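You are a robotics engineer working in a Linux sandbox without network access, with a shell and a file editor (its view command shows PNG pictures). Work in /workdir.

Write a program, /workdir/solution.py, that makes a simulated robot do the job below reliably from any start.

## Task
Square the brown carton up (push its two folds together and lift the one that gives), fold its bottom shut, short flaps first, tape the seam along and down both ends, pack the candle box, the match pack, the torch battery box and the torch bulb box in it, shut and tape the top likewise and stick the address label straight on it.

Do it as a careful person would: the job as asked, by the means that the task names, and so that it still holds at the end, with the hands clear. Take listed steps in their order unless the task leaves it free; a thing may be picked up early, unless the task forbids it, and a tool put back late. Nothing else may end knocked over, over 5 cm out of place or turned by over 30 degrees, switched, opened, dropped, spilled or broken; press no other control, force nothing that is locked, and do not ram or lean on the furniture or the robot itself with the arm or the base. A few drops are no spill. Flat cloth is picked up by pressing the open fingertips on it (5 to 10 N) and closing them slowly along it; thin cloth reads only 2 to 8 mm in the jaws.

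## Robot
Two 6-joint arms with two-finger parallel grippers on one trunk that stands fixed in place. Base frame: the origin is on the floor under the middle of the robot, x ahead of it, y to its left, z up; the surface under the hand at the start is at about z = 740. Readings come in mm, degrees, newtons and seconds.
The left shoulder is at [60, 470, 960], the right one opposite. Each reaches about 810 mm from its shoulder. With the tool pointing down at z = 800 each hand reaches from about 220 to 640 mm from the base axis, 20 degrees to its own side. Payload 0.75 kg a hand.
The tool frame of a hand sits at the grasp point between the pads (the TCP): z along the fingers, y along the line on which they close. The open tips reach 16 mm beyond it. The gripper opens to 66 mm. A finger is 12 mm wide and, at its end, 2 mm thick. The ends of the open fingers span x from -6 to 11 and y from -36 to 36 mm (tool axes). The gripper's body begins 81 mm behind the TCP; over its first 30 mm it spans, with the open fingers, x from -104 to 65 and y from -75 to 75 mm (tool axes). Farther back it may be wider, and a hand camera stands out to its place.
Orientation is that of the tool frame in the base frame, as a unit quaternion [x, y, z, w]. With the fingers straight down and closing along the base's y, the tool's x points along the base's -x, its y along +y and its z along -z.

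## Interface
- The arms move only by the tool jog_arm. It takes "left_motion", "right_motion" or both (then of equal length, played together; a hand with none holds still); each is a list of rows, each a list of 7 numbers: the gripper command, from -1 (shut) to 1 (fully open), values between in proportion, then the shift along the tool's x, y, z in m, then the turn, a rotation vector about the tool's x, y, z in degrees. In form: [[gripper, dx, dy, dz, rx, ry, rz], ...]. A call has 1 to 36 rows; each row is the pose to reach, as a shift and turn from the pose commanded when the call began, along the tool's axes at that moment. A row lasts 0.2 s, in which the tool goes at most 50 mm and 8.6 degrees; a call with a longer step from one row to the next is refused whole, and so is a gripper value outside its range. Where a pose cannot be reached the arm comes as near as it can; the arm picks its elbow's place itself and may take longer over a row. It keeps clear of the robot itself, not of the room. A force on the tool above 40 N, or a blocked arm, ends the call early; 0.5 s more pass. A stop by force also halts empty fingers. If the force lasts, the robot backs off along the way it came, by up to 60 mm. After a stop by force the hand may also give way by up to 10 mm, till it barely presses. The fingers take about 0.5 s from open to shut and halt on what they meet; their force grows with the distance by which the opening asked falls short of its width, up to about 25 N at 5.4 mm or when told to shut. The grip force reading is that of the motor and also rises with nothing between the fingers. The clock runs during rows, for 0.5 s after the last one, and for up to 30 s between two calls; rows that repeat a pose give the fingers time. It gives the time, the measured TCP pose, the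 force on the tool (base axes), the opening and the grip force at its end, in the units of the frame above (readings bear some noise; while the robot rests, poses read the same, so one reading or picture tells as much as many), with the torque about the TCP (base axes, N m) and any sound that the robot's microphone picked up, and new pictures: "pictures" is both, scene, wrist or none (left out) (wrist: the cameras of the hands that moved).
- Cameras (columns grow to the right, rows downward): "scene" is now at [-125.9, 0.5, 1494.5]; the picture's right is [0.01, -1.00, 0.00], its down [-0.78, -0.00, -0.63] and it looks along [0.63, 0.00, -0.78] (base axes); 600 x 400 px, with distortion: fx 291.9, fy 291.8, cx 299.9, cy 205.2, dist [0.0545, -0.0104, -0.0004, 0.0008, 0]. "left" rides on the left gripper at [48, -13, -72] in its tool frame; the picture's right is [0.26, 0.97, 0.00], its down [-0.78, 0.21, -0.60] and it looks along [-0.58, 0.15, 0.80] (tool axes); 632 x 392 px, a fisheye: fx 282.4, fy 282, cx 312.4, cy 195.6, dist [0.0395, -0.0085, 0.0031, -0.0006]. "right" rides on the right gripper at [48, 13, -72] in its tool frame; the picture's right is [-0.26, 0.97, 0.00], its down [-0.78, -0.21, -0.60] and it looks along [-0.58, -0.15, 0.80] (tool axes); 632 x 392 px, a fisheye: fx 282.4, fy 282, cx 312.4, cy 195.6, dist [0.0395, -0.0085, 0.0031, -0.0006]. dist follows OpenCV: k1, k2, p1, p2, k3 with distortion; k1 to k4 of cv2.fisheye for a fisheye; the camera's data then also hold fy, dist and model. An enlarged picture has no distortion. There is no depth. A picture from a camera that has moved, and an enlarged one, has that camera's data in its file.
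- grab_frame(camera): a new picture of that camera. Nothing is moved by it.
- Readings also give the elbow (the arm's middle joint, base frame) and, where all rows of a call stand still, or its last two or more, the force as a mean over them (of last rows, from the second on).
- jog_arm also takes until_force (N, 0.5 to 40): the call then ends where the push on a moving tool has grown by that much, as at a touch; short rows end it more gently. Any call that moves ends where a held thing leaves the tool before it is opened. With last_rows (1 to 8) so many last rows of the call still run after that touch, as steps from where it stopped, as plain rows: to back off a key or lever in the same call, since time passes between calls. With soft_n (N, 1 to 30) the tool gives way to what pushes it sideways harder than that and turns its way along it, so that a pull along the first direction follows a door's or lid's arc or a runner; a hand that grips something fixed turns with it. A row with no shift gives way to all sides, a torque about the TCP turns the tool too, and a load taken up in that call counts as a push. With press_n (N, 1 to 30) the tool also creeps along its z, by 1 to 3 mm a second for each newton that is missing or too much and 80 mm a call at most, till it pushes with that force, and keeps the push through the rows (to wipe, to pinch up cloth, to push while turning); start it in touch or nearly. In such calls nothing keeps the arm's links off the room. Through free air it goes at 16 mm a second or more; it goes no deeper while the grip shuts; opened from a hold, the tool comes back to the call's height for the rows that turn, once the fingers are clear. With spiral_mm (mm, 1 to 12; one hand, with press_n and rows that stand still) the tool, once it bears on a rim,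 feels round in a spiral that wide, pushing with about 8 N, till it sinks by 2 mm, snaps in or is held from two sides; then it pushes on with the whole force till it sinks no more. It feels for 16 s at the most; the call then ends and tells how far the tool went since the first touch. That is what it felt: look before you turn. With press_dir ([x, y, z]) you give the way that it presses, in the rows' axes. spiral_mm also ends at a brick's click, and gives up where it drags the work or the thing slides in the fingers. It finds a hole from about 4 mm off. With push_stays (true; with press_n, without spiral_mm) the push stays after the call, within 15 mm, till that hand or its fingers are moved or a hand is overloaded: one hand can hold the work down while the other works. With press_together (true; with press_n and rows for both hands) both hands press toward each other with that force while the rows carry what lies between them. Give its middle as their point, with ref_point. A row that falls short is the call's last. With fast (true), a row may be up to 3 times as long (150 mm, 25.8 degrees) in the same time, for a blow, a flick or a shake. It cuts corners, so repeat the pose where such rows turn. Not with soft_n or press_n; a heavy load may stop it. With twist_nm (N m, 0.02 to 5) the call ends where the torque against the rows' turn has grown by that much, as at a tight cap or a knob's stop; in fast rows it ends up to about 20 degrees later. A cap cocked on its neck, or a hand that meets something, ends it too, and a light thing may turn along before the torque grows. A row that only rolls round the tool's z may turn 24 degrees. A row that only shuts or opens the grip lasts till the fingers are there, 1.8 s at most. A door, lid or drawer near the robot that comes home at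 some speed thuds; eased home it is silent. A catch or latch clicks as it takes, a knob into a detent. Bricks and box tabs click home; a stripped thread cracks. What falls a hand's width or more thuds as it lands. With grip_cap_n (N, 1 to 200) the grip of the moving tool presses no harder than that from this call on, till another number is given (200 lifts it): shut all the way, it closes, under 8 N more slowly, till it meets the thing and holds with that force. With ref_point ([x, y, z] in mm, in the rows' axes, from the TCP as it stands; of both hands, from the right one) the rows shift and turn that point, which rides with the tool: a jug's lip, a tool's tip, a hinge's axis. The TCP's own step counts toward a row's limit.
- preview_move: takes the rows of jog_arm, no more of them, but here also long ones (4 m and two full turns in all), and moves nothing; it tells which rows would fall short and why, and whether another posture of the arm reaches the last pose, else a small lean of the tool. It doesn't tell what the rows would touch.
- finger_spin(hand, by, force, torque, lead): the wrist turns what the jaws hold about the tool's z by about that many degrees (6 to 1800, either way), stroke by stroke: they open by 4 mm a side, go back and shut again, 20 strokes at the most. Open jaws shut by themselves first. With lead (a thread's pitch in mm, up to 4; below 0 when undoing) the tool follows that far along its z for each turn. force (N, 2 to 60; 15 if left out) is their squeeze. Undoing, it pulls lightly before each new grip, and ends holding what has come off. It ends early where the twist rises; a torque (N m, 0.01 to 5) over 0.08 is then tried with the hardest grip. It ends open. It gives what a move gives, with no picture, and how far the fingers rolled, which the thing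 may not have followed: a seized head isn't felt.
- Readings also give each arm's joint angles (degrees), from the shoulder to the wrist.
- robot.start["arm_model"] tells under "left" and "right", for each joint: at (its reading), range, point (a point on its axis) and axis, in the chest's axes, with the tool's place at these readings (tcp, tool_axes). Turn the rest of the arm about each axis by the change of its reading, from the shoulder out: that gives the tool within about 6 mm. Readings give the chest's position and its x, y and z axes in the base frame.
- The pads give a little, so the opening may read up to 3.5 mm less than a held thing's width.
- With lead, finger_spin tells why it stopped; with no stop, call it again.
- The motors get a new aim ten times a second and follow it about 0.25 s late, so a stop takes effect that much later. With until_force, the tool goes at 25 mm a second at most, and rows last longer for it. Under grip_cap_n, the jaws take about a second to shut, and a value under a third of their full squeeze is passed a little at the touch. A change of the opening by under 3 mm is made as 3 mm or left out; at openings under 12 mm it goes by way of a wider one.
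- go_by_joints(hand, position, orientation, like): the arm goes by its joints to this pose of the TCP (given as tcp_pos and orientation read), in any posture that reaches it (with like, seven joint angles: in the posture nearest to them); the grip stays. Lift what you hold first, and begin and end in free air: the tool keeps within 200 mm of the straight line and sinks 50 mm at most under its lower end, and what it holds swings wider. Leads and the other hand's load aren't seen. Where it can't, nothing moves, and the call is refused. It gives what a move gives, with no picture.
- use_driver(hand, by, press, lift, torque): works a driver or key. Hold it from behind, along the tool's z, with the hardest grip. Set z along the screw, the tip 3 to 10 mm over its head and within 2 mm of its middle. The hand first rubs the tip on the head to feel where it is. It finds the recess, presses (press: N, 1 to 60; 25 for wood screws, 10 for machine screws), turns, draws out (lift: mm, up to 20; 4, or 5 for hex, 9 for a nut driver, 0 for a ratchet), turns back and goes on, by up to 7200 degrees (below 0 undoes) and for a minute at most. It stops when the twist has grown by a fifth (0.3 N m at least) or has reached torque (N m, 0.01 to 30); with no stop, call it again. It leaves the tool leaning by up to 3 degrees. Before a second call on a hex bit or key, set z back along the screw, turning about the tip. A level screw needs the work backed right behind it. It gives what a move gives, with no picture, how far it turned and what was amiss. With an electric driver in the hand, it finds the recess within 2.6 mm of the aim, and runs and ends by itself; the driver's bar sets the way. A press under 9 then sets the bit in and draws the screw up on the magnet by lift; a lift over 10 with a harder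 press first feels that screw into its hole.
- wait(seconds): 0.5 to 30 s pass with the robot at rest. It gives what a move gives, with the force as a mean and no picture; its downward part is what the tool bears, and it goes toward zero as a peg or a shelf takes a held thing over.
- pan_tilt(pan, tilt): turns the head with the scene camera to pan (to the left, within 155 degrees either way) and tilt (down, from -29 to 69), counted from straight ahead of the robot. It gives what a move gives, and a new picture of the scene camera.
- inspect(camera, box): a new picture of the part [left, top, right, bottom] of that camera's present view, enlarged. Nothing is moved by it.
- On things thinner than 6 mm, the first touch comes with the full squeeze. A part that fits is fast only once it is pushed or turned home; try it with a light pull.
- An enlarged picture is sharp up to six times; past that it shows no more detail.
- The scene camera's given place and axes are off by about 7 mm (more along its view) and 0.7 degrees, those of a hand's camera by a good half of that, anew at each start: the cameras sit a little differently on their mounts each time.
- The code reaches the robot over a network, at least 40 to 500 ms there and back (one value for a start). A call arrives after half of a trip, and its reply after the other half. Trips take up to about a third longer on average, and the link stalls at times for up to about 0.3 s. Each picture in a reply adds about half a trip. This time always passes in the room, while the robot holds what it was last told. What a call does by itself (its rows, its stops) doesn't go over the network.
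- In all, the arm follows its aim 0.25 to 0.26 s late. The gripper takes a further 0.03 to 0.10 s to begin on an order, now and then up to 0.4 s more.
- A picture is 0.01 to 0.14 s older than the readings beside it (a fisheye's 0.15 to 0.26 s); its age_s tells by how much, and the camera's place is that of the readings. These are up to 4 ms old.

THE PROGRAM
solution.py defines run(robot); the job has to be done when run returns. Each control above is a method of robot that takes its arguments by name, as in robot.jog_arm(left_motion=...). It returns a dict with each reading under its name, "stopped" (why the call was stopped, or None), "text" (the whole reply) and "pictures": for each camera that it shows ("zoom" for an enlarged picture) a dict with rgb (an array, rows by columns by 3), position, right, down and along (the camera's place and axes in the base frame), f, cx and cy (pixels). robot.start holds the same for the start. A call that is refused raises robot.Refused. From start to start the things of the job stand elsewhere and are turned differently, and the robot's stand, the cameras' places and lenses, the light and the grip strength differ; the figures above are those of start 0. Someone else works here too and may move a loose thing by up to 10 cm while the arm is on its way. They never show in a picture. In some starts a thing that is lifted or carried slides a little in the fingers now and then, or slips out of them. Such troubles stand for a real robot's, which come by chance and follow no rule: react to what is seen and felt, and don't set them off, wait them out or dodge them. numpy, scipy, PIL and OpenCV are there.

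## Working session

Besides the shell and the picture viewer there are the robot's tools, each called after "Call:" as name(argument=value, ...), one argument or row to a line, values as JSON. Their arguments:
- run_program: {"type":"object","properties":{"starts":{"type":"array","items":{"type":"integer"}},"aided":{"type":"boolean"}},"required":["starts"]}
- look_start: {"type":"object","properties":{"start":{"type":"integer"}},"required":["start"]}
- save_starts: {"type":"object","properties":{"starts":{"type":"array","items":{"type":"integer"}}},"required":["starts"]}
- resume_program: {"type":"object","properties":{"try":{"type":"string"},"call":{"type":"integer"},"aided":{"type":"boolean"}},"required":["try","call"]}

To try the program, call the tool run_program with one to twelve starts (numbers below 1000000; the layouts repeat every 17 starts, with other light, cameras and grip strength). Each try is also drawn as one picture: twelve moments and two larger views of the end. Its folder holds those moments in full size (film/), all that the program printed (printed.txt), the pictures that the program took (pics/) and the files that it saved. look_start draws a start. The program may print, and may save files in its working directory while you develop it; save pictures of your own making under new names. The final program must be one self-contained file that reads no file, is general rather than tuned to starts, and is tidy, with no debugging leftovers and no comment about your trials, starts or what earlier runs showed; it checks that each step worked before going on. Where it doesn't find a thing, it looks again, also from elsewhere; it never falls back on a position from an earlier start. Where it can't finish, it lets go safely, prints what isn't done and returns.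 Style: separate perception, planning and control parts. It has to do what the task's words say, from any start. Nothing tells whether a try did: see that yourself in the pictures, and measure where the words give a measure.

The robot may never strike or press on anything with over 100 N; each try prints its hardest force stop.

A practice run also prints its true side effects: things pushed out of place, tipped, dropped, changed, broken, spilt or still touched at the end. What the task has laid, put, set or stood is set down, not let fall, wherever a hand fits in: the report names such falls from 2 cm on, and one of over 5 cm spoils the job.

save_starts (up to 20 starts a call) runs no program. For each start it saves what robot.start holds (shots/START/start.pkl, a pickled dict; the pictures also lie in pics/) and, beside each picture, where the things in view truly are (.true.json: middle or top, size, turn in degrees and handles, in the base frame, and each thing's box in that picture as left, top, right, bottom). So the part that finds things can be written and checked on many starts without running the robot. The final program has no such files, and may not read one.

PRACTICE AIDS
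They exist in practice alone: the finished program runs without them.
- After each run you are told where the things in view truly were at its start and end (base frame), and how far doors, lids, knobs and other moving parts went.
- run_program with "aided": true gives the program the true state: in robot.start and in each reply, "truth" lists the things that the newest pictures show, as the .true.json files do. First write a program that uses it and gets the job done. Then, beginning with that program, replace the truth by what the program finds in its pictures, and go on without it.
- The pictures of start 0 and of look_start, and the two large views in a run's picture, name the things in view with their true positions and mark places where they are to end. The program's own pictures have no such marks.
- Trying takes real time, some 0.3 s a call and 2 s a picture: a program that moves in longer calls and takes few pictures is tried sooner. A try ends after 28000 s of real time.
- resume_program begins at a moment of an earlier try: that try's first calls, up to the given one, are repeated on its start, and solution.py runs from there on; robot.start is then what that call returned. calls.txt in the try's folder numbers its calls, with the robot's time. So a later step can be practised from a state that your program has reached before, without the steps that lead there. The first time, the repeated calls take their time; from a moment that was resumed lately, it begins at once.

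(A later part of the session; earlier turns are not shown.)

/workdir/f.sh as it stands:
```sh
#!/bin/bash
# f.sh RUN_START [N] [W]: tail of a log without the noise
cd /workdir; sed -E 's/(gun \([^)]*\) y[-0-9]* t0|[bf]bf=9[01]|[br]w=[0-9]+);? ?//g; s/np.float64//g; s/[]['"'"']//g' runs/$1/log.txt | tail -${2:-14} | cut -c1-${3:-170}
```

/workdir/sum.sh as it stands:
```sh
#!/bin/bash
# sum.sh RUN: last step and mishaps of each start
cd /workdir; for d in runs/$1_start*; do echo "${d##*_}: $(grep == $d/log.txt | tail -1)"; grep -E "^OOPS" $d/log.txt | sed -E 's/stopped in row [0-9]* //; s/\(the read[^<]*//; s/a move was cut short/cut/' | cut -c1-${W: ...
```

Call:
run_program(
  starts=[7,10,11,5,9,12,13,15],
  aided=true,
)

```text
start 7: the program ran to its end; ended at 649 s after 332 calls; force stops 0; side effects: gp carton back bottom is still touched; gp carton front bottom is still touched; gp gun is still touched; picture: runs/102_start7/film.png
truly, at the start (base frame, mm): brown carton middle [330.0, -265.0, 742.0], turned -90.0 degrees; candle box middle [289.0, 45.0, 758.0], turned -2.0 degrees; brown carton inside top [285.0, -265.0, 823.0], turned -90.0 degrees; match pack middle [525.0, -58.0, 755.0], turned 92.0 degrees; torch battery box middle [397.0, 58.0, 755.0], turned -83.0 degrees; torch bulb box middle [463.0, 220.0, 757.0], turned -5.0 degrees; address label middle [541.0, 89.0, 815.0], turned -95.0 degrees; brown carton left wall middle [330.0, -230.0, 748.0], turned to 2.0 degrees (shut 90.0, open 0.0); brown carton left top flap middle [417.0, -231.0, 748.0], turned to 0.0 degrees (shut 90.0, open 0.0); brown carton left bottom flap middle [243.0, -230.0, 748.0], turned to 0.0 degrees (shut 90.0, open 0.0); brown carton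 front top flap middle [421.0, -266.0, 742.0], turned to 0.0 degrees (shut 90.0, open 0.0); brown carton front bottom flap middle [238.0, -265.0, 742.0], turned to 0.0 degrees (shut 90.0, open 0.0); label feeder middle [566.0, 87.0, 777.0], turned -95.0 degrees; brown carton back wall middle [328.0, -425.0, 751.0], turned to 178.0 degrees (shut 90.0, open 0.0); brown carton back top flap middle [420.0, -426.0, 751.0], turned to 0.0 degrees (shut 90.0, open 0.0); brown carton back bottom flap middle [237.0, -425.0, 751.0], turned to 0.0 degrees (shut 90.0, open 0.0)
truly, at the end (base frame, mm): brown carton middle [316.0, -252.0, 871.0], turned -40.0 degrees; candle box middle [299.0, 342.0, 758.0], turned 92.0 degrees; brown carton inside top [369.0, -190.0, 916.0], turned -40.0 degrees; match pack middle [438.0, 321.0, 755.0], turned -81.0 degrees; torch battery box middle [397.0, 58.0, 755.0], turned -83.0 degrees; torch bulb box middle [463.0, 220.0, 757.0], turned -5.0 degrees; address label middle [541.0, 89.0, 815.0], turned -95.0 degrees; brown carton left bottom flap middle [312.0, -141.0, 918.0], turned to 90.4 degrees (shut 90.0, open 0.0); red tape gun middle [509.0, -309.0, 1040.0], turned -158.0 degrees; brown carton front bottom flap middle [342.0, -221.0, 922.0], turned to 90.3 degrees (shut 90.0, open 0.0); brown carton back bottom flap middle [397.0, -160.0, 922.0], turned to 90.3 degrees (shut 90.0, open 0.0); brown carton left wall middle [281.0, -114.0, 871.0], turned to 89.2 degrees (shut 90.0, open 0.0); brown carton back wall middle [424.0, -129.0, 871.0], turned to 90.8 degrees (shut 90.0, open 0.0); brown carton right bottom flap middle [428.0, -239.0, 918.0], turned to 90.5 degrees (shut 90.0, open 0.0); brown carton left top flap middle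 [281.0, -114.0, 784.0], turned to 0.0 degrees (shut 90.0, open 0.0); brown carton front top flap middle [320.0, -248.0, 780.0], turned to 7.2 degrees (shut 90.0, open 0.0)
truly, parts that move: brown carton left wall turns from 90 (shut) to 0 (open) degrees: 2 at the start, 2 to 135 on the way, 89.2 at the end; brown carton left top flap turns from 90 (shut) to 0 (open) degrees: 0 at the start, 0 to 0 on the way, 0 at the end; brown carton left bottom flap turns from 90 (shut) to 0 (open) degrees: 0 at the start, 0 to 156 on the way, 90.4 at the end; brown carton front top flap turns from 90 (shut) to 0 (open) degrees: 0 at the start, -0.4 to 10.3 on the way, 7.2 at the end; brown carton front bottom flap turns from 90 (shut) to 0 (open) degrees: 0 at the start, -2.2 to 90.3 on the way, 90.3 at the end; brown carton back wall turns from 90 (shut) to 0 (open) degrees: 178 at the start, 45 to 178 on the way, 90.8 at the end; brown carton back top flap turns from 90 (shut) to 0 (open) degrees: 0 at the start, 0 to 2 on the way, 2 at the end; brown carton back bottom flap turns from 90 (shut) to 0 (open) degrees: 0 at the start, -8.4 to 90.3 on the way, 90.3 at the end

start 10: the program ran to its end; ended at 489 s after 324 calls; force stops 0; side effects: gp carton back bottom is still touched; gp carton front bottom is still touched; gp gun is still touched; picture: runs/102_start10/film.png
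truly, at the start (base frame, mm): brown carton middle [394.0, -195.0, 742.0], turned -96.0 degrees; candle box middle [416.0, 52.0, 758.0], turned -49.0 degrees; brown carton inside top [349.0, -190.0, 823.0], turned -96.0 degrees; match pack middle [328.0, 184.0, 755.0], turned 82.0 degrees; torch battery box middle [498.0, 296.0, 755.0], turned -171.0 degrees; torch bulb box middle [551.0, 32.0, 757.0], turned 94.0 degrees; address label middle [558.0, 154.0, 815.0], turned -82.0 degrees; brown carton left bottom flap middle [311.0, -151.0, 748.0], turned to 0.0 degrees (shut 90.0, open 0.0); brown carton front bottom flap middle [303.0, -185.0, 742.0], turned to 0.0 degrees (shut 90.0, open 0.0); brown carton left wall middle [398.0, -160.0, 748.0], turned to 2.0 degrees (shut 90.0, open 0.0); label feeder middle [584.0, 158.0, 777.0], turned -82.0 degrees; brown carton left top flap middle [484.0, -170.0, 748.0], turned to 0.0 degrees (shut 90.0, open 0.0); brown carton back bottom flap middle [285.0, -344.0, 751.0], turned to 0.0 degrees (shut 90.0, open 0.0); brown carton front top flap middle [484.0, -205.0, 742.0], turned to 0.0 degrees (shut 90.0, open 0.0); brown carton back wall middle [376.0, -354.0, 751.0], turned to 178.0 degrees (shut 90.0, open 0.0)
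truly, at the end (base frame, mm): brown carton middle [300.0, -258.0, 871.0], turned -44.0 degrees; candle box middle [324.0, 375.0, 758.0], turned 100.0 degrees; brown carton inside top [357.0, -199.0, 916.0], turned -44.0 degrees; match pack middle [328.0, 184.0, 755.0], turned 82.0 degrees; torch battery box middle [498.0, 296.0, 755.0], turned -171.0 degrees; torch bulb box middle [551.0, 32.0, 757.0], turned 94.0 degrees; address label middle [558.0, 154.0, 815.0], turned -82.0 degrees; brown carton left bottom flap middle [301.0, -143.0, 918.0], turned to 90.8 degrees (shut 90.0, open 0.0); red tape gun middle [492.0, -325.0, 1033.0], turned -172.0 degrees; brown carton back bottom flap middle [381.0, -166.0, 922.0], turned to 90.3 degrees (shut 90.0, open 0.0); brown carton front bottom flap middle [328.0, -229.0, 922.0], turned to 90.4 degrees (shut 90.0, open 0.0); brown carton left wall middle [271.0, -116.0, 871.0], turned to 91.9 degrees (shut 90.0, open 0.0); brown carton back wall middle [410.0, -136.0, 871.0], turned to 88.1 degrees (shut 90.0, open 0.0); brown carton right bottom flap middle [409.0, -251.0, 916.0], turned to 92.5 degrees (shut 90.0, open 0.0); brown carton left top flap middle [271.0, -116.0, 784.0], turned to 0.0 degrees (shut 90.0, open 0.0); brown carton back top flap middle [409.0, -137.0, 780.0], turned to 0.2 degrees (shut 90.0, open 0.0)
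truly, parts that move: brown carton left bottom flap turns from 90 (shut) to 0 (open) degrees: 0 at the start, 0 to 152.5 on the way, 90.8 at the end; brown carton front bottom flap turns from 90 (shut) to 0 (open) degrees: 0 at the start, -3.2 to 90.4 on the way, 90.4 at the end; brown carton left wall turns from 90 (shut) to 0 (open) degrees: 2 at the start, 2 to 135 on the way, 91.9 at the end; brown carton left top flap turns from 90 (shut) to 0 (open) degrees: 0 at the start, 0 to 0 on the way, 0 at the end; brown carton back bottom flap turns from 90 (shut) to 0 (open) degrees: 0 at the start, -7.5 to 90.3 on the way, 90.3 at the end; brown carton front top flap turns from 90 (shut) to 0 (open) degrees: 0 at the start, 0 to 4.3 on the way, 3.4 at the end; brown carton back wall turns from 90 (shut) to 0 (open) degrees: 178 at the start, 45 to 178 on the way, 88.1 at the end; brown carton back top flap turns from 90 (shut) to 0 (open) degrees: 0 at the start, -0.3 to 4.5 on the way, 0.2 at the end

start 11: the program ran to its end; ended at 1475 s after 825 calls; force stops 0; side effects: gp carton back top is still touched; gp carton front top is still touched; gp gun is still touched; picture: runs/102_start11/film.png
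truly, at the start (base frame, mm): brown carton middle [311.0, -217.0, 742.0], turned -70.0 degrees; candle box middle [426.0, 0.0, 758.0], turned -2.0 degrees; brown carton inside top [269.0, -232.0, 823.0], turned -70.0 degrees; match pack middle [312.0, 136.0, 755.0], turned 105.0 degrees; torch battery box middle [340.0, 227.0, 755.0], turned 75.0 degrees; torch bulb box middle [577.0, -56.0, 757.0], turned 115.0 degrees; address label middle [440.0, 162.0, 815.0], turned -94.0 degrees; brown carton back top flap middle [451.0, -337.0, 751.0], turned to 0.0 degrees (shut 90.0, open 0.0); brown carton back wall middle [365.0, -367.0, 751.0], turned to 178.0 degrees (shut 90.0, open 0.0); brown carton back bottom flap middle [279.0, -398.0, 751.0], turned to 0.0 degrees (shut 90.0, open 0.0); red tape gun middle [462.0, -585.0, 769.0], turned 13.0 degrees; brown carton front top flap middle [397.0, -186.0, 742.0], turned to 0.0 degrees (shut 90.0, open 0.0); brown carton left top flap middle [382.0, -154.0, 748.0], turned to 0.0 degrees (shut 90.0, open 0.0); brown carton left wall middle [300.0, -184.0, 748.0], turned to 2.0 degrees (shut 90.0, open 0.0); brown carton front bottom flap middle [225.0, -247.0, 742.0], turned to 0.0 degrees (shut 90.0, open 0.0); label feeder middle [466.0, 160.0, 777.0], turned -94.0 degrees
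truly, at the end (base frame, mm): brown carton middle [413.0, -136.0, 792.0], turned -42.0 degrees; candle box middle [364.0, -222.0, 764.0], turned -42.0 degrees; brown carton inside top [358.0, -196.0, 748.0], turned -42.0 degrees; match pack middle [337.0, -223.0, 795.0], turned 137.0 degrees; torch battery box middle [384.0, -165.0, 797.0], turned 138.0 degrees; torch bulb box middle [361.0, -145.0, 764.0], turned 138.0 degrees; address label middle [440.0, 162.0, 815.0], turned -94.0 degrees; brown carton left top flap middle [302.0, -145.0, 839.0], turned to 90.1 degrees (shut 90.0, open 0.0); red tape gun middle [497.0, -317.0, 955.0], turned -164.0 degrees; brown carton back top flap middle [330.0, -227.0, 843.0], turned to 90.3 degrees (shut 90.0, open 0.0); brown carton front top flap middle [385.0, -166.0, 843.0], turned to 90.3 degrees (shut 90.0, open 0.0); brown carton left wall middle [271.0, -118.0, 792.0], turned to 89.7 degrees (shut 90.0, open 0.0); brown carton back wall middle [303.0, -257.0, 792.0], turned to 90.3 degrees (shut 90.0, open 0.0); brown carton left bottom flap middle [302.0, -145.0, 745.0], turned to 89.7 degrees (shut 90.0, open 0.0); brown carton back bottom flap middle [330.0, -227.0, 742.0], turned to 90.0 degrees (shut 90.0, open 0.0); brown carton right top flap middle [414.0, -248.0, 839.0], turned to 90.3 degrees (shut 90.0, open 0.0)
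truly, parts that move: brown carton back top flap turns from 90 (shut) to 0 (open) degrees: 0 at the start, -75.3 to 90.3 on the way, 90.3 at the end; brown carton back wall turns from 90 (shut) to 0 (open) degrees: 178 at the start, 45 to 178 on the way, 90.3 at the end; brown carton back bottom flap turns from 90 (shut) to 0 (open) degrees: 0 at the start, -9.6 to 90.5 on the way, 90 at the end; brown carton front top flap turns from 90 (shut) to 0 (open) degrees: 0 at the start, -80.1 to 90.3 on the way, 90.3 at the end; brown carton left top flap turns from 90 (shut) to 0 (open) degrees: 0 at the start, 0 to 150.2 on the way, 90.1 at the end; brown carton left wall turns from 90 (shut) to 0 (open) degrees: 2 at the start, 2 to 135 on the way, 89.7 at the end; brown carton front bottom flap turns from 90 (shut) to 0 (open) degrees: 0 at the start, -5.8 to 90.5 on the way, 90 at the end; brown carton left bottom flap turns from 90 (shut) to 0 (open) degrees: 0 at the start, 0 to 150.6 on the way, 89.7 at the end

start 5: the program ran to its end; ended at 792 s after 432 calls; force stops 0; side effects: none; picture: runs/102_start5/film.png
truly, at the start (base frame, mm): candle box middle [348.0, -15.0, 758.0], turned 25.0 degrees; brown carton inside top [422.0, -234.0, 823.0], turned -89.0 degrees; match pack middle [288.0, 163.0, 755.0], turned -177.0 degrees; torch battery box middle [387.0, 97.0, 755.0], turned 178.0 degrees; torch bulb box middle [458.0, -49.0, 757.0], turned -45.0 degrees; address label middle [506.0, 84.0, 815.0], turned -74.0 degrees; brown carton left wall middle [466.0, -198.0, 748.0], turned to 2.0 degrees (shut 90.0, open 0.0); brown carton left bottom flap middle [379.0, -199.0, 748.0], turned to 0.0 degrees (shut 90.0, open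 0.0); brown carton front bottom flap middle [375.0, -234.0, 742.0], turned to 0.0 degrees (shut 90.0, open 0.0); brown carton back wall middle [469.0, -393.0, 751.0], turned to 178.0 degrees (shut 90.0, open 0.0); brown carton left top flap middle [554.0, -197.0, 748.0], turned to 0.0 degrees (shut 90.0, open 0.0); brown carton front top flap middle [558.0, -232.0, 742.0], turned to 0.0 degrees (shut 90.0, open 0.0); brown carton back bottom flap middle [377.0, -394.0, 751.0], turned to 0.0 degrees (shut 90.0, open 0.0); brown carton back top flap middle [560.0, -392.0, 751.0], turned to 0.0 degrees (shut 90.0, open 0.0); label feeder middle [531.0, 91.0, 777.0], turned -74.0 degrees; carton leaflet middle [780.0, -315.0, 873.0], turned -79.0 degrees
truly, at the end (base frame, mm): brown carton middle [296.0, -248.0, 871.0], turned -43.0 degrees; candle box middle [418.0, 320.0, 758.0], turned 68.0 degrees; brown carton inside top [352.0, -187.0, 916.0], turned -43.0 degrees; match pack middle [280.0, 340.0, 755.0], turned -91.0 degrees; torch battery box middle [387.0, 97.0, 755.0], turned 178.0 degrees; torch bulb box middle [268.0, 72.0, 757.0], turned -21.0 degrees; address label middle [506.0, 84.0, 815.0], turned -74.0 degrees; brown carton left bottom flap middle [296.0, -137.0, 917.0], turned to 91.8 degrees (shut 90.0, open 0.0); brown carton front bottom flap middle [324.0, -218.0, 922.0], turned to 90.3 degrees (shut 90.0, open 0.0); brown carton left wall middle [266.0, -109.0, 871.0], turned to 89.4 degrees (shut 90.0, open 0.0); brown carton back bottom flap middle [381.0, -158.0, 922.0], turned to 90.4 degrees (shut 90.0, open 0.0); brown carton right bottom flap middle [409.0, -239.0, 916.0], turned to 92.5 degrees (shut 90.0, open 0.0); brown carton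 left top flap middle [266.0, -109.0, 784.0], turned to 0.0 degrees (shut 90.0, open 0.0); brown carton front top flap middle [297.0, -247.0, 780.0], turned to 1.5 degrees (shut 90.0, open 0.0); brown carton back wall middle [408.0, -128.0, 871.0], turned to 90.6 degrees (shut 90.0, open 0.0); brown carton right wall middle [438.0, -267.0, 871.0], turned to 89.4 degrees (shut 90.0, open 0.0)
truly, parts that move: brown carton left wall turns from 90 (shut) to 0 (open) degrees: 2 at the start, 2 to 135 on the way, 89.4 at the end; brown carton left bottom flap turns from 90 (shut) to 0 (open) degrees: 0 at the start, 0 to 155.1 on the way, 91.8 at the end; brown carton front bottom flap turns from 90 (shut) to 0 (open) degrees: 0 at the start, -3.8 to 90.4 on the way, 90.3 at the end; brown carton back wall turns from 90 (shut) to 0 (open) degrees: 178 at the start, 45 to 178 on the way, 90.6 at the end; brown carton left top flap turns from 90 (shut) to 0 (open) degrees: 0 at the start, 0 to 0 on the way, 0 at the end; brown carton front top flap turns from 90 (shut) to 0 (open) degrees: 0 at the start, 0 to 4 on the way, 1.5 at the end; brown carton back bottom flap turns from 90 (shut) to 0 (open) degrees: 0 at the start, -8.6 to 90.4 on the way, 90.4 at the end; brown carton back top flap turns from 90 (shut) to 0 (open) degrees: 0 at the start, 0 to 3.5 on the way, 1.7 at the end

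start 9: the program ran to its end; ended at 706 s after 387 calls; force stops 0; side effects: gp carton back bottom is still touched; gp carton front bottom is still touched; picture: runs/102_start9/film.png
truly, at the start (base frame, mm): brown carton middle [440.0, -270.0, 742.0], turned -90.0 degrees; candle box middle [365.0, -85.0, 758.0], turned -88.0 degrees; brown carton inside top [395.0, -270.0, 823.0], turned -90.0 degrees; match pack middle [333.0, 119.0, 755.0], turned 178.0 degrees; torch battery box middle [444.0, 150.0, 755.0], turned 180.0 degrees; torch bulb box middle [498.0, -119.0, 757.0], turned 83.0 degrees; address label middle [535.0, 50.0, 815.0], turned -90.0 degrees; brown carton back wall middle [440.0, -430.0, 751.0], turned to 178.0 degrees (shut 90.0, open 0.0); brown carton back bottom flap middle [349.0, -430.0, 751.0], turned to 0.0 degrees (shut 90.0, open 0.0); brown carton back top flap middle [531.0, -430.0, 751.0], turned to 0.0 degrees (shut 90.0, open 0.0); brown carton front bottom flap middle [349.0, -270.0, 742.0], turned to 0.0 degrees (shut 90.0, open 0.0); brown carton left wall middle [440.0, -235.0, 748.0], turned to 2.0 degrees (shut 90.0, open 0.0); brown carton left bottom flap middle [353.0, -235.0, 748.0], turned to 0.0 degrees (shut 90.0, open 0.0); brown carton front top flap middle [531.0, -270.0, 742.0], turned to 0.0 degrees (shut 90.0, open 0.0); brown carton left top flap middle [527.0, -235.0, 748.0], turned to 0.0 degrees (shut 90.0, open 0.0); label feeder middle [561.0, 50.0, 777.0], turned -90.0 degrees
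truly, at the end (base frame, mm): brown carton middle [300.0, -251.0, 871.0], turned -42.0 degrees; candle box middle [441.0, 275.0, 758.0], turned 93.0 degrees; brown carton inside top [355.0, -190.0, 916.0], turned -42.0 degrees; match pack middle [303.0, 277.0, 755.0], turned -99.0 degrees; torch battery box middle [444.0, 150.0, 755.0], turned 180.0 degrees; torch bulb box middle [288.0, 64.0, 757.0], turned 156.0 degrees; address label middle [535.0, 50.0, 815.0], turned -90.0 degrees; brown carton left bottom flap middle [299.0, -140.0, 913.0], turned to 96.7 degrees (shut 90.0, open 0.0); brown carton back bottom flap middle [384.0, -161.0, 921.0], turned to 90.8 degrees (shut 90.0, open 0.0); brown carton front bottom flap middle [327.0, -221.0, 921.0], turned to 90.6 degrees (shut 90.0, open 0.0); red tape gun middle [454.0, -663.0, 769.0], turned 5.0 degrees; brown carton left wall middle [269.0, -112.0, 871.0], turned to 89.3 degrees (shut 90.0, open 0.0); brown carton back wall middle [411.0, -131.0, 871.0], turned to 90.7 degrees (shut 90.0, open 0.0); brown carton right bottom flap middle [413.0, -242.0, 911.0], turned to 99.3 degrees (shut 90.0, open 0.0); brown carton left top flap middle [269.0, -112.0, 784.0], turned to -0.0 degrees (shut 90.0, open 0.0); brown carton right wall middle [442.0, -269.0, 871.0], turned to 89.3 degrees (shut 90.0, open 0.0)
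truly, parts that move: brown carton back wall turns from 90 (shut) to 0 (open) degrees: 178 at the start, 45 to 178 on the way, 90.7 at the end; brown carton back bottom flap turns from 90 (shut) to 0 (open) degrees: 0 at the start, -9.3 to 90.8 on the way, 90.8 at the end; brown carton back top flap turns from 90 (shut) to 0 (open) degrees: 0 at the start, -0.4 to 9 on the way, 0.6 at the end; brown carton front bottom flap turns from 90 (shut) to 0 (open) degrees: 0 at the start, -11.7 to 90.7 on the way, 90.6 at the end; brown carton left wall turns from 90 (shut) to 0 (open) degrees: 2 at the start, 2 to 135 on the way, 89.3 at the end; brown carton left bottom flap turns from 90 (shut) to 0 (open) degrees: 0 at the start, 0 to 154.9 on the way, 96.7 at the end; brown carton front top flap turns from 90 (shut) to 0 (open) degrees: 0 at the start, -0.6 to 6 on the way, 6 at the end; brown carton left top flap turns from 90 (shut) to 0 (open) degrees: 0 at the start, 0 to 0 on the way, -0 at the end

start 12: the program ran to its end; ended at 584 s after 335 calls; force stops 0; side effects: gp carton back bottom is still touched; gp carton front bottom is still touched; gp gun is still touched; picture: runs/102_start12/film.png
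truly, at the start (base frame, mm): brown carton middle [402.0, -144.0, 742.0], turned -60.0 degrees; candle box middle [418.0, 69.0, 758.0], turned 112.0 degrees; brown carton inside top [363.0, -166.0, 823.0], turned -60.0 degrees; match pack middle [393.0, 349.0, 755.0], turned 137.0 degrees; torch battery box middle [331.0, 168.0, 755.0], turned 157.0 degrees; torch bulb box middle [561.0, 84.0, 757.0], turned -10.0 degrees; address label middle [504.0, 223.0, 815.0], turned -83.0 degrees; brown carton left bottom flap middle [309.0, -157.0, 748.0], turned to 0.0 degrees (shut 90.0, open 0.0); brown carton left wall middle [385.0, -114.0, 748.0], turned to 2.0 degrees (shut 90.0, open 0.0); brown carton front bottom flap middle [323.0, -189.0, 742.0], turned to 0.0 degrees (shut 90.0, open 0.0); brown carton left top flap middle [461.0, -70.0, 748.0], turned to 0.0 degrees (shut 90.0, open 0.0); brown carton front top flap middle [481.0, -99.0, 742.0], turned to 0.0 degrees (shut 90.0, open 0.0); brown carton back bottom flap middle [402.0, -328.0, 751.0], turned to 0.0 degrees (shut 90.0, open 0.0); brown carton back wall middle [482.0, -283.0, 751.0], turned to 178.0 degrees (shut 90.0, open 0.0); label feeder middle [530.0, 226.0, 777.0], turned -83.0 degrees; brown carton back top flap middle [561.0, -237.0, 751.0], turned to 0.0 degrees (shut 90.0, open 0.0)
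truly, at the end (base frame, mm): brown carton middle [297.0, -256.0, 871.0], turned -43.0 degrees; candle box middle [424.0, 72.0, 758.0], turned 113.0 degrees; brown carton inside top [353.0, -196.0, 916.0], turned -43.0 degrees; match pack middle [393.0, 349.0, 755.0], turned 137.0 degrees; torch battery box middle [331.0, 168.0, 755.0], turned 157.0 degrees; torch bulb box middle [561.0, 84.0, 757.0], turned -10.0 degrees; address label middle [504.0, 223.0, 815.0], turned -83.0 degrees; brown carton left bottom flap middle [297.0, -145.0, 915.0], turned to 94.1 degrees (shut 90.0, open 0.0); red tape gun middle [491.0, -320.0, 1026.0], turned -167.0 degrees; brown carton back bottom flap middle [381.0, -166.0, 922.0], turned to 90.6 degrees (shut 90.0, open 0.0); brown carton front bottom flap middle [325.0, -227.0, 922.0], turned to 90.5 degrees (shut 90.0, open 0.0); brown carton left wall middle [267.0, -117.0, 871.0], turned to 89.7 degrees (shut 90.0, open 0.0); brown carton back wall middle [409.0, -137.0, 871.0], turned to 90.3 degrees (shut 90.0, open 0.0); brown carton right bottom flap middle [409.0, -248.0, 915.0], turned to 94.4 degrees (shut 90.0, open 0.0); brown carton left top flap middle [268.0, -117.0, 784.0], turned to 0.0 degrees (shut 90.0, open 0.0); brown carton right wall middle [439.0, -276.0, 871.0], turned to 89.7 degrees (shut 90.0, open 0.0)
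truly, parts that move: brown carton left bottom flap turns from 90 (shut) to 0 (open) degrees: 0 at the start, 0 to 154.4 on the way, 94.1 at the end; brown carton left wall turns from 90 (shut) to 0 (open) degrees: 2 at the start, 2 to 135 on the way, 89.7 at the end; brown carton front bottom flap turns from 90 (shut) to 0 (open) degrees: 0 at the start, -3.1 to 90.5 on the way, 90.5 at the end; brown carton left top flap turns from 90 (shut) to 0 (open) degrees: 0 at the start, 0 to 0 on the way, 0 at the end; brown carton front top flap turns from 90 (shut) to 0 (open) degrees: 0 at the start, 0 to 6.6 on the way, 6.1 at the end; brown carton back bottom flap turns from 90 (shut) to 0 (open) degrees: 0 at the start, -9.2 to 90.6 on the way, 90.6 at the end; brown carton back wall turns from 90 (shut) to 0 (open) degrees: 178 at the start, 45 to 178 on the way, 90.3 at the end; brown carton back top flap turns from 90 (shut) to 0 (open) degrees: 0 at the start, 0 to 1.8 on the way, 0.9 at the end

start 13: the program ran to its end; ended at 714 s after 363 calls; force stops 0; side effects: gp carton back bottom is still touched; gp carton front bottom is still touched; picture: runs/102_start13/film.png
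truly, at the start (base frame, mm): brown carton middle [390.0, -270.0, 742.0], turned -90.0 degrees; candle box middle [315.0, -85.0, 758.0], turned -88.0 degrees; brown carton inside top [345.0, -270.0, 823.0], turned -90.0 degrees; match pack middle [348.0, 0.0, 755.0], turned 2.0 degrees; torch battery box middle [366.0, 112.0, 755.0], turned -55.0 degrees; torch bulb box middle [538.0, -49.0, 757.0], turned 79.0 degrees; address label middle [485.0, 50.0, 815.0], turned -90.0 degrees; brown carton back wall middle [390.0, -430.0, 751.0], turned to 178.0 degrees (shut 90.0, open 0.0); brown carton left wall middle [390.0, -235.0, 748.0], turned to 2.0 degrees (shut 90.0, open 0.0); brown carton back bottom flap middle [299.0, -430.0, 751.0], turned to 0.0 degrees (shut 90.0, open 0.0); brown carton front bottom flap middle [299.0, -270.0, 742.0], turned to 0.0 degrees (shut 90.0, open 0.0); brown carton left bottom flap middle [303.0, -235.0, 748.0], turned to 0.0 degrees (shut 90.0, open 0.0); brown carton back top flap middle [481.0, -430.0, 751.0], turned to 0.0 degrees (shut 90.0, open 0.0); brown carton front top flap middle [481.0, -270.0, 742.0], turned to 0.0 degrees (shut 90.0, open 0.0); brown carton left top flap middle [477.0, -235.0, 748.0], turned to 0.0 degrees (shut 90.0, open 0.0); label feeder middle [511.0, 50.0, 777.0], turned -90.0 degrees
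truly, at the end (base frame, mm): brown carton middle [292.0, -249.0, 871.0], turned -42.0 degrees; candle box middle [558.0, 219.0, 758.0], turned 161.0 degrees; brown carton inside top [346.0, -188.0, 916.0], turned -42.0 degrees; match pack middle [400.0, 279.0, 755.0], turned 61.0 degrees; torch battery box middle [281.0, 276.0, 755.0], turned 19.0 degrees; torch bulb box middle [500.0, 277.0, 757.0], turned -24.0 degrees; address label middle [486.0, 50.0, 815.0], turned -90.0 degrees; brown carton left bottom flap middle [291.0, -140.0, 918.0], turned to 90.7 degrees (shut 90.0, open 0.0); brown carton back bottom flap middle [378.0, -161.0, 922.0], turned to 90.4 degrees (shut 90.0, open 0.0); brown carton front bottom flap middle [319.0, -219.0, 922.0], turned to 90.3 degrees (shut 90.0, open 0.0); brown carton left wall middle [261.0, -112.0, 871.0], turned to 88.0 degrees (shut 90.0, open 0.0); red tape gun middle [404.0, -663.0, 769.0], turned 5.0 degrees; brown carton back wall middle [405.0, -131.0, 871.0], turned to 92.0 degrees (shut 90.0, open 0.0); brown carton right bottom flap middle [406.0, -240.0, 917.0], turned to 92.0 degrees (shut 90.0, open 0.0); brown carton left top flap middle [261.0, -112.0, 784.0], turned to 0.0 degrees (shut 90.0, open 0.0); brown carton right wall middle [435.0, -268.0, 871.0], turned to 88.0 degrees (shut 90.0, open 0.0)
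truly, parts that move: brown carton back wall turns from 90 (shut) to 0 (open) degrees: 178 at the start, 45 to 178 on the way, 92 at the end; brown carton left wall turns from 90 (shut) to 0 (open) degrees: 2 at the start, 2 to 135 on the way, 88 at the end; brown carton back bottom flap turns from 90 (shut) to 0 (open) degrees: 0 at the start, -9.6 to 90.4 on the way, 90.4 at the end; brown carton front bottom flap turns from 90 (shut) to 0 (open) degrees: 0 at the start, -3.8 to 90.3 on the way, 90.3 at the end; brown carton left bottom flap turns from 90 (shut) to 0 (open) degrees: 0 at the start, 0 to 154 on the way, 90.7 at the end; brown carton back top flap turns from 90 (shut) to 0 (open) degrees: 0 at the start, -0.1 to 2.9 on the way, -0.1 at the end; brown carton front top flap turns from 90 (shut) to 0 (open) degrees: 0 at the start, -0.2 to 3.1 on the way, 3 at the end; brown carton left top flap turns from 90 (shut) to 0 (open) degrees: 0 at the start, 0 to 0 on the way, 0 at the end

start 15: the program ran to its end; ended at 327 s after 183 calls; force stops 3, the hardest at 52 N; side effects: none; picture: runs/102_start15/film.png
truly, at the start (base frame, mm): brown carton middle [333.0, -149.0, 742.0], turned -56.0 degrees; candle box middle [396.0, 187.0, 758.0], turned 156.0 degrees; brown carton inside top [296.0, -174.0, 823.0], turned -56.0 degrees; match pack middle [491.0, 72.0, 755.0], turned 0.0 degrees; torch battery box middle [335.0, 352.0, 755.0], turned -5.0 degrees; torch bulb box middle [324.0, 43.0, 757.0], turned 48.0 degrees; address label middle [516.0, 227.0, 815.0], turned -83.0 degrees; brown carton left wall middle [313.0, -120.0, 748.0], turned to 2.0 degrees (shut 90.0, open 0.0); brown carton back wall middle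 [423.0, -281.0, 751.0], turned to 178.0 degrees (shut 90.0, open 0.0); label feeder middle [542.0, 230.0, 777.0], turned -83.0 degrees; brown carton front top flap middle [409.0, -97.0, 742.0], turned to 0.0 degrees (shut 90.0, open 0.0); brown carton left top flap middle [386.0, -71.0, 748.0], turned to 0.0 degrees (shut 90.0, open 0.0); brown carton back top flap middle [498.0, -230.0, 751.0], turned to 0.0 degrees (shut 90.0, open 0.0); brown carton front bottom flap middle [257.0, -200.0, 742.0], turned to 0.0 degrees (shut 90.0, open 0.0); brown carton left bottom flap middle [241.0, -169.0, 748.0], turned to 0.0 degrees (shut 90.0, open 0.0); brown carton back bottom flap middle [347.0, -332.0, 751.0], turned to 0.0 degrees (shut 90.0, open 0.0)
truly, at the end (base frame, mm): brown carton middle [328.0, -186.0, 742.0], turned -78.0 degrees; candle box middle [396.0, 187.0, 758.0], turned 156.0 degrees; brown carton inside top [285.0, -196.0, 823.0], turned -78.0 degrees; match pack middle [491.0, 72.0, 755.0], turned 0.0 degrees; torch battery box middle [335.0, 352.0, 755.0], turned -5.0 degrees; torch bulb box middle [417.0, 379.0, 757.0], turned -14.0 degrees; address label middle [516.0, 227.0, 815.0], turned -83.0 degrees; brown carton right wall middle [369.0, -377.0, 745.0], turned to 2.0 degrees (shut 90.0, open 0.0); brown carton left wall middle [321.0, -152.0, 748.0], turned to 2.0 degrees (shut 90.0, open 0.0); brown carton back wall middle [361.0, -343.0, 751.0], turned to 178.0 degrees (shut 90.0, open 0.0); brown carton right top flap middle [454.0, -359.0, 745.0], turned to 0.0 degrees (shut 90.0, open 0.0); red tape gun middle [426.0, -543.0, 769.0], turned 3.0 degrees; brown carton right bottom flap middle [283.0, -395.0, 745.0], turned to 0.0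 degrees (shut 90.0, open 0.0); brown carton left bottom flap middle [235.0, -170.0, 748.0], turned to 0.0 degrees (shut 90.0, open 0.0); brown carton left top flap middle [406.0, -134.0, 748.0], turned to 0.0 degrees (shut 90.0, open 0.0); brown carton back top flap middle [451.0, -324.0, 751.0], turned to 0.0 degrees (shut 90.0, open 0.0)
truly, parts that move: brown carton left wall turns from 90 (shut) to 0 (open) degrees: 2 at the start, 2 to 2 on the way, 2 at the end; brown carton back wall turns from 90 (shut) to 0 (open) degrees: 178 at the start, 178 to 178 on the way, 178 at the end; brown carton front top flap turns from 90 (shut) to 0 (open) degrees: 0 at the start, 0 to 0 on the way, 0 at the end; brown carton left top flap turns from 90 (shut) to 0 (open) degrees: 0 at the start, 0 to 0 on the way, 0 at the end; brown carton back top flap turns from 90 (shut) to 0 (open) degrees: 0 at the start, 0 to 0 on the way, 0 at the end; brown carton front bottom flap turns from 90 (shut) to 0 (open) degrees: 0 at the start, 0 to 0 on the way, 0 at the end; brown carton left bottom flap turns from 90 (shut) to 0 (open) degrees: 0 at the start, 0 to 0 on the way, 0 at the end; brown carton back bottom flap turns from 90 (shut) to 0 (open) degrees: 0 at the start, 0 to 0 on the way, 0 at the end
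```

```bash
cd /workdir && W=150 ./sum.sh 102; for s in 7 11 12; do grep "roll " runs/102_start$s/log.txt | tail -9 | sed -E 's/ +roll//; s/ w [0-9.]*//; s/ y [-0-9.]*//; s/\([-0-9]*,[-0-9]*,([-0-9]*)\)/F\1/; s/\.[0-9]//g; s/ -> />/' | tr '\n' '|'; echo; done
```

```text
start10: == close_long_flaps @283
OOPS #322 the roller left the top < along_top:1967 < tape_seam:2071 < attempt:2182
start11: == close_long_flaps2 @788
OOPS #823 the roller left the top < along_top:1967 < tape_seam:2071 < attempt:2182
start12: == close_long_flaps @293
OOPS #333 the roller left the top < along_top:1967 < tape_seam:2071 < attempt:2182
start13: == close_long_flaps @358
OOPS #361 an arm stayed 35 mm off its place (None) < reach:347 < grip_gun:2017 < take_gun:2033 < tape_seam:2066
start15: == clear_work_place @71
OOPS #157 an arm stayed 43 mm off its place ((right hand): force at 52 N < reach:347 < squeeze_folds:1445 < square_up:1499 < attempt:2182
OOPS #169 an arm stayed 31 mm off its place ((right hand): force at 50 N < reach:347 < squeeze_folds:1445 < square_up:1499 < attempt:2182
OOPS #181 an arm stayed 16 mm off its place ((right hand): force at 40 N < reach:347 < squeeze_folds:1445 < square_up:1499 < attempt:2182
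start5: == tape_seam @427
OOPS #430 an arm stayed 37 mm off its place (None) < reach:347 < hold_down:1563 < pinch_corner:1588 < lay_over:1607
start7: == close_long_flaps @287
OOPS #330 the roller left the top < along_top:1967 < tape_seam:2071 < attempt:2182
start9: == close_long_flaps @382
OOPS #254 the left flap does not give < push_flaps:1741 < fold_left_flap:1816 < fold_short_flaps:1830 < attempt:2182
OOPS #385 an arm stayed 71 mm off its place (None) < reach:347 < grip_gun:2017 < take_gun:2033 < tape_seam:2066
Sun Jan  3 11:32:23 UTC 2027
 -130 -4 40>-118 2 F-10| -130 -1 40>-118 6 F-9| -130 2 40>-118 10 F-8| -130 5 40>-111 18 F-8| -107 16 40>-115 11 F0| -104 12 30>-120 6 F3| -102 7 18>-123 4 F5| -99 5 6>-126 -8 F-1| -110 -8 5>-126 -23 F0|
 -133 -30 40>-129 -28 F-11| -133 -16 40>-129 -15 F-11| -133 -7 40>-128 -4 F-11| -133 -4 40>-120 6 F-7| -115 3 40>-121 3 F-3| -112 4 30>-124 0 F-1| -110 1 18>-132 -12 F-5| -107 -12 6>-133 -22 F-4| -115 -22 5>-133 -35 F-2|
 -131 -16 40>-126 -12 F-12| -131 -7 40>-126 -3 F-12| -131 -4 40>-126 0 F-11| -131 -1 40>-117 11 F-7| -112 9 40>-119 8 F1| -109 8 30>-122 5 F3| -107 5 18>-130 -9 F-1| -104 -9 6>-129 -21 F-1| -112 -22 5>-129 -36 F2|
```

```bash
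cd /workdir
grep "roll " runs/102_start5/log.txt | sed -n 7,18p | sed -E 's/ +roll//; s/ w [0-9.]*//; s/ y [-0-9.]*//; s/\([-0-9]*,[-0-9]*,([-0-9]*)\)/F\1/; s/\.[0-9]//g; s/ -> />/' | tr '\n' '|'; echo; sed -n 1,49p src/50_gun.py; ./f.sh 102_start9 6 110 | head -3; grep "see carton" runs/102_start15/log.txt | tail -2 | cut -c1-60;  grep "^gun" runs/102_start15/log.txt
```

```text
 -130 -4 40>-126 -1 F-10| -130 -1 40>-124 5 F-8| -130 2 40>-111 15 F-9| -107 12 40>-106 11 F-1| -104 12 30>-105 10 F2| -102 10 18>-105 10 F6| -99 10 6>-105 11 F8| -89 11 5>-103 11 F10| -73 11 4>-85 12 F10| -57 11 2>-67 12 F10| -41 11 1>-48 12 F9| -25 11 0>-31 13 F9|


def gun_grasp(gun, hold):
    """The right hand on the lying gun, turned a little where its wrist would come to its end."""
    poses = [hold.on_table(gun)]
    poses += [turned(poses[0], poses[0][0], rot(Z, turn)) for turn in (2, -2, 4, -4, 6, -6, 8, -8, 11, -11)]
    return max(poses, key=lambda pose: min(4, *(margin(postures('right', shifted(pose, Z * up))[0]) for up in (0, 55))))


def over_gun(pose):
    """Joint angles from just above the lying gun to high above it; the wrist never stretches out between them."""
    low, high, hanging = (postures('right', pose)[0] for pose in (shifted(pose, Z * 55), shifted(pose, Z * 280), PARKED['right']))
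    return low, np.r_[high[:3], low[3:] + .3 * (hanging - low)[3:]]


def holds_gun(arm):
    return 17 < arm.width < 28


def grip_gun(job):
    """Closes the right jaws on the gun's handle unless it has been moved meanwhile; returns whether they hold it."""
    control, arm, before = job.control, job.control.right, job.gun
    job.hold = GunHold()
    pose = gun_grasp(before, job.hold)
    low, high = over_gun(pose)
    way = arm.by_joints(low) if abs(arm.q - low).max() < 30 else arm.by_joints(high, low)
    control.go({arm: [(*pose, .5) for pose in way]}, speed=30, turn=8)
    job.gun = job.see(GunModel(), before, [control.left])
    if control.is_parked(arm) or not job.gun.is_near(before, 12, 8):
        return False
    pose = job.hold.on_table(job.gun)[0], pose[1]
    control.reach({arm: [shifted(pose, Z * 45)]}, within=1.5, speed=15); log(arm.q)
    if not control.move({arm: [pose]}, speed=8, free=False) and arm.error()[2] < 6:
        control.grip(arm, -1, 5, grip_cap_n=FULL_GRIP); arms('gun', arm)
    if not holds_gun(arm):
        release_gun(job)
    return holds_gun(arm)


def release_gun(job):
    job.control.grip(job.control.right, .6)
    job.control.lift_off(job.control.right, Z * 55)


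def take_gun(job):
    control, arm = job.control, job.control.right
    for _ in range(5):
        if grip_gun(job):
            _, high = over_gun(arm.goal)
== close_long_flaps @382
   #384 see tape gun (536,-664,146) q0.72 0.03 | (454,-663,769) 5.0 t0
OOPS #385 an arm stayed 71 mm off its place (None) < reach:347 < grip_gun:2017 < take_gun:2033 < tape_seam:206
   #177 see carton (329,-187,-77,2,0) q0.98 0.01 | bw=178; c
   #180 see carton (329,-186,-77,2,0) q0.98 0.01 | bw=178; c
gun (406,-489,740) 12.359028761931285
```

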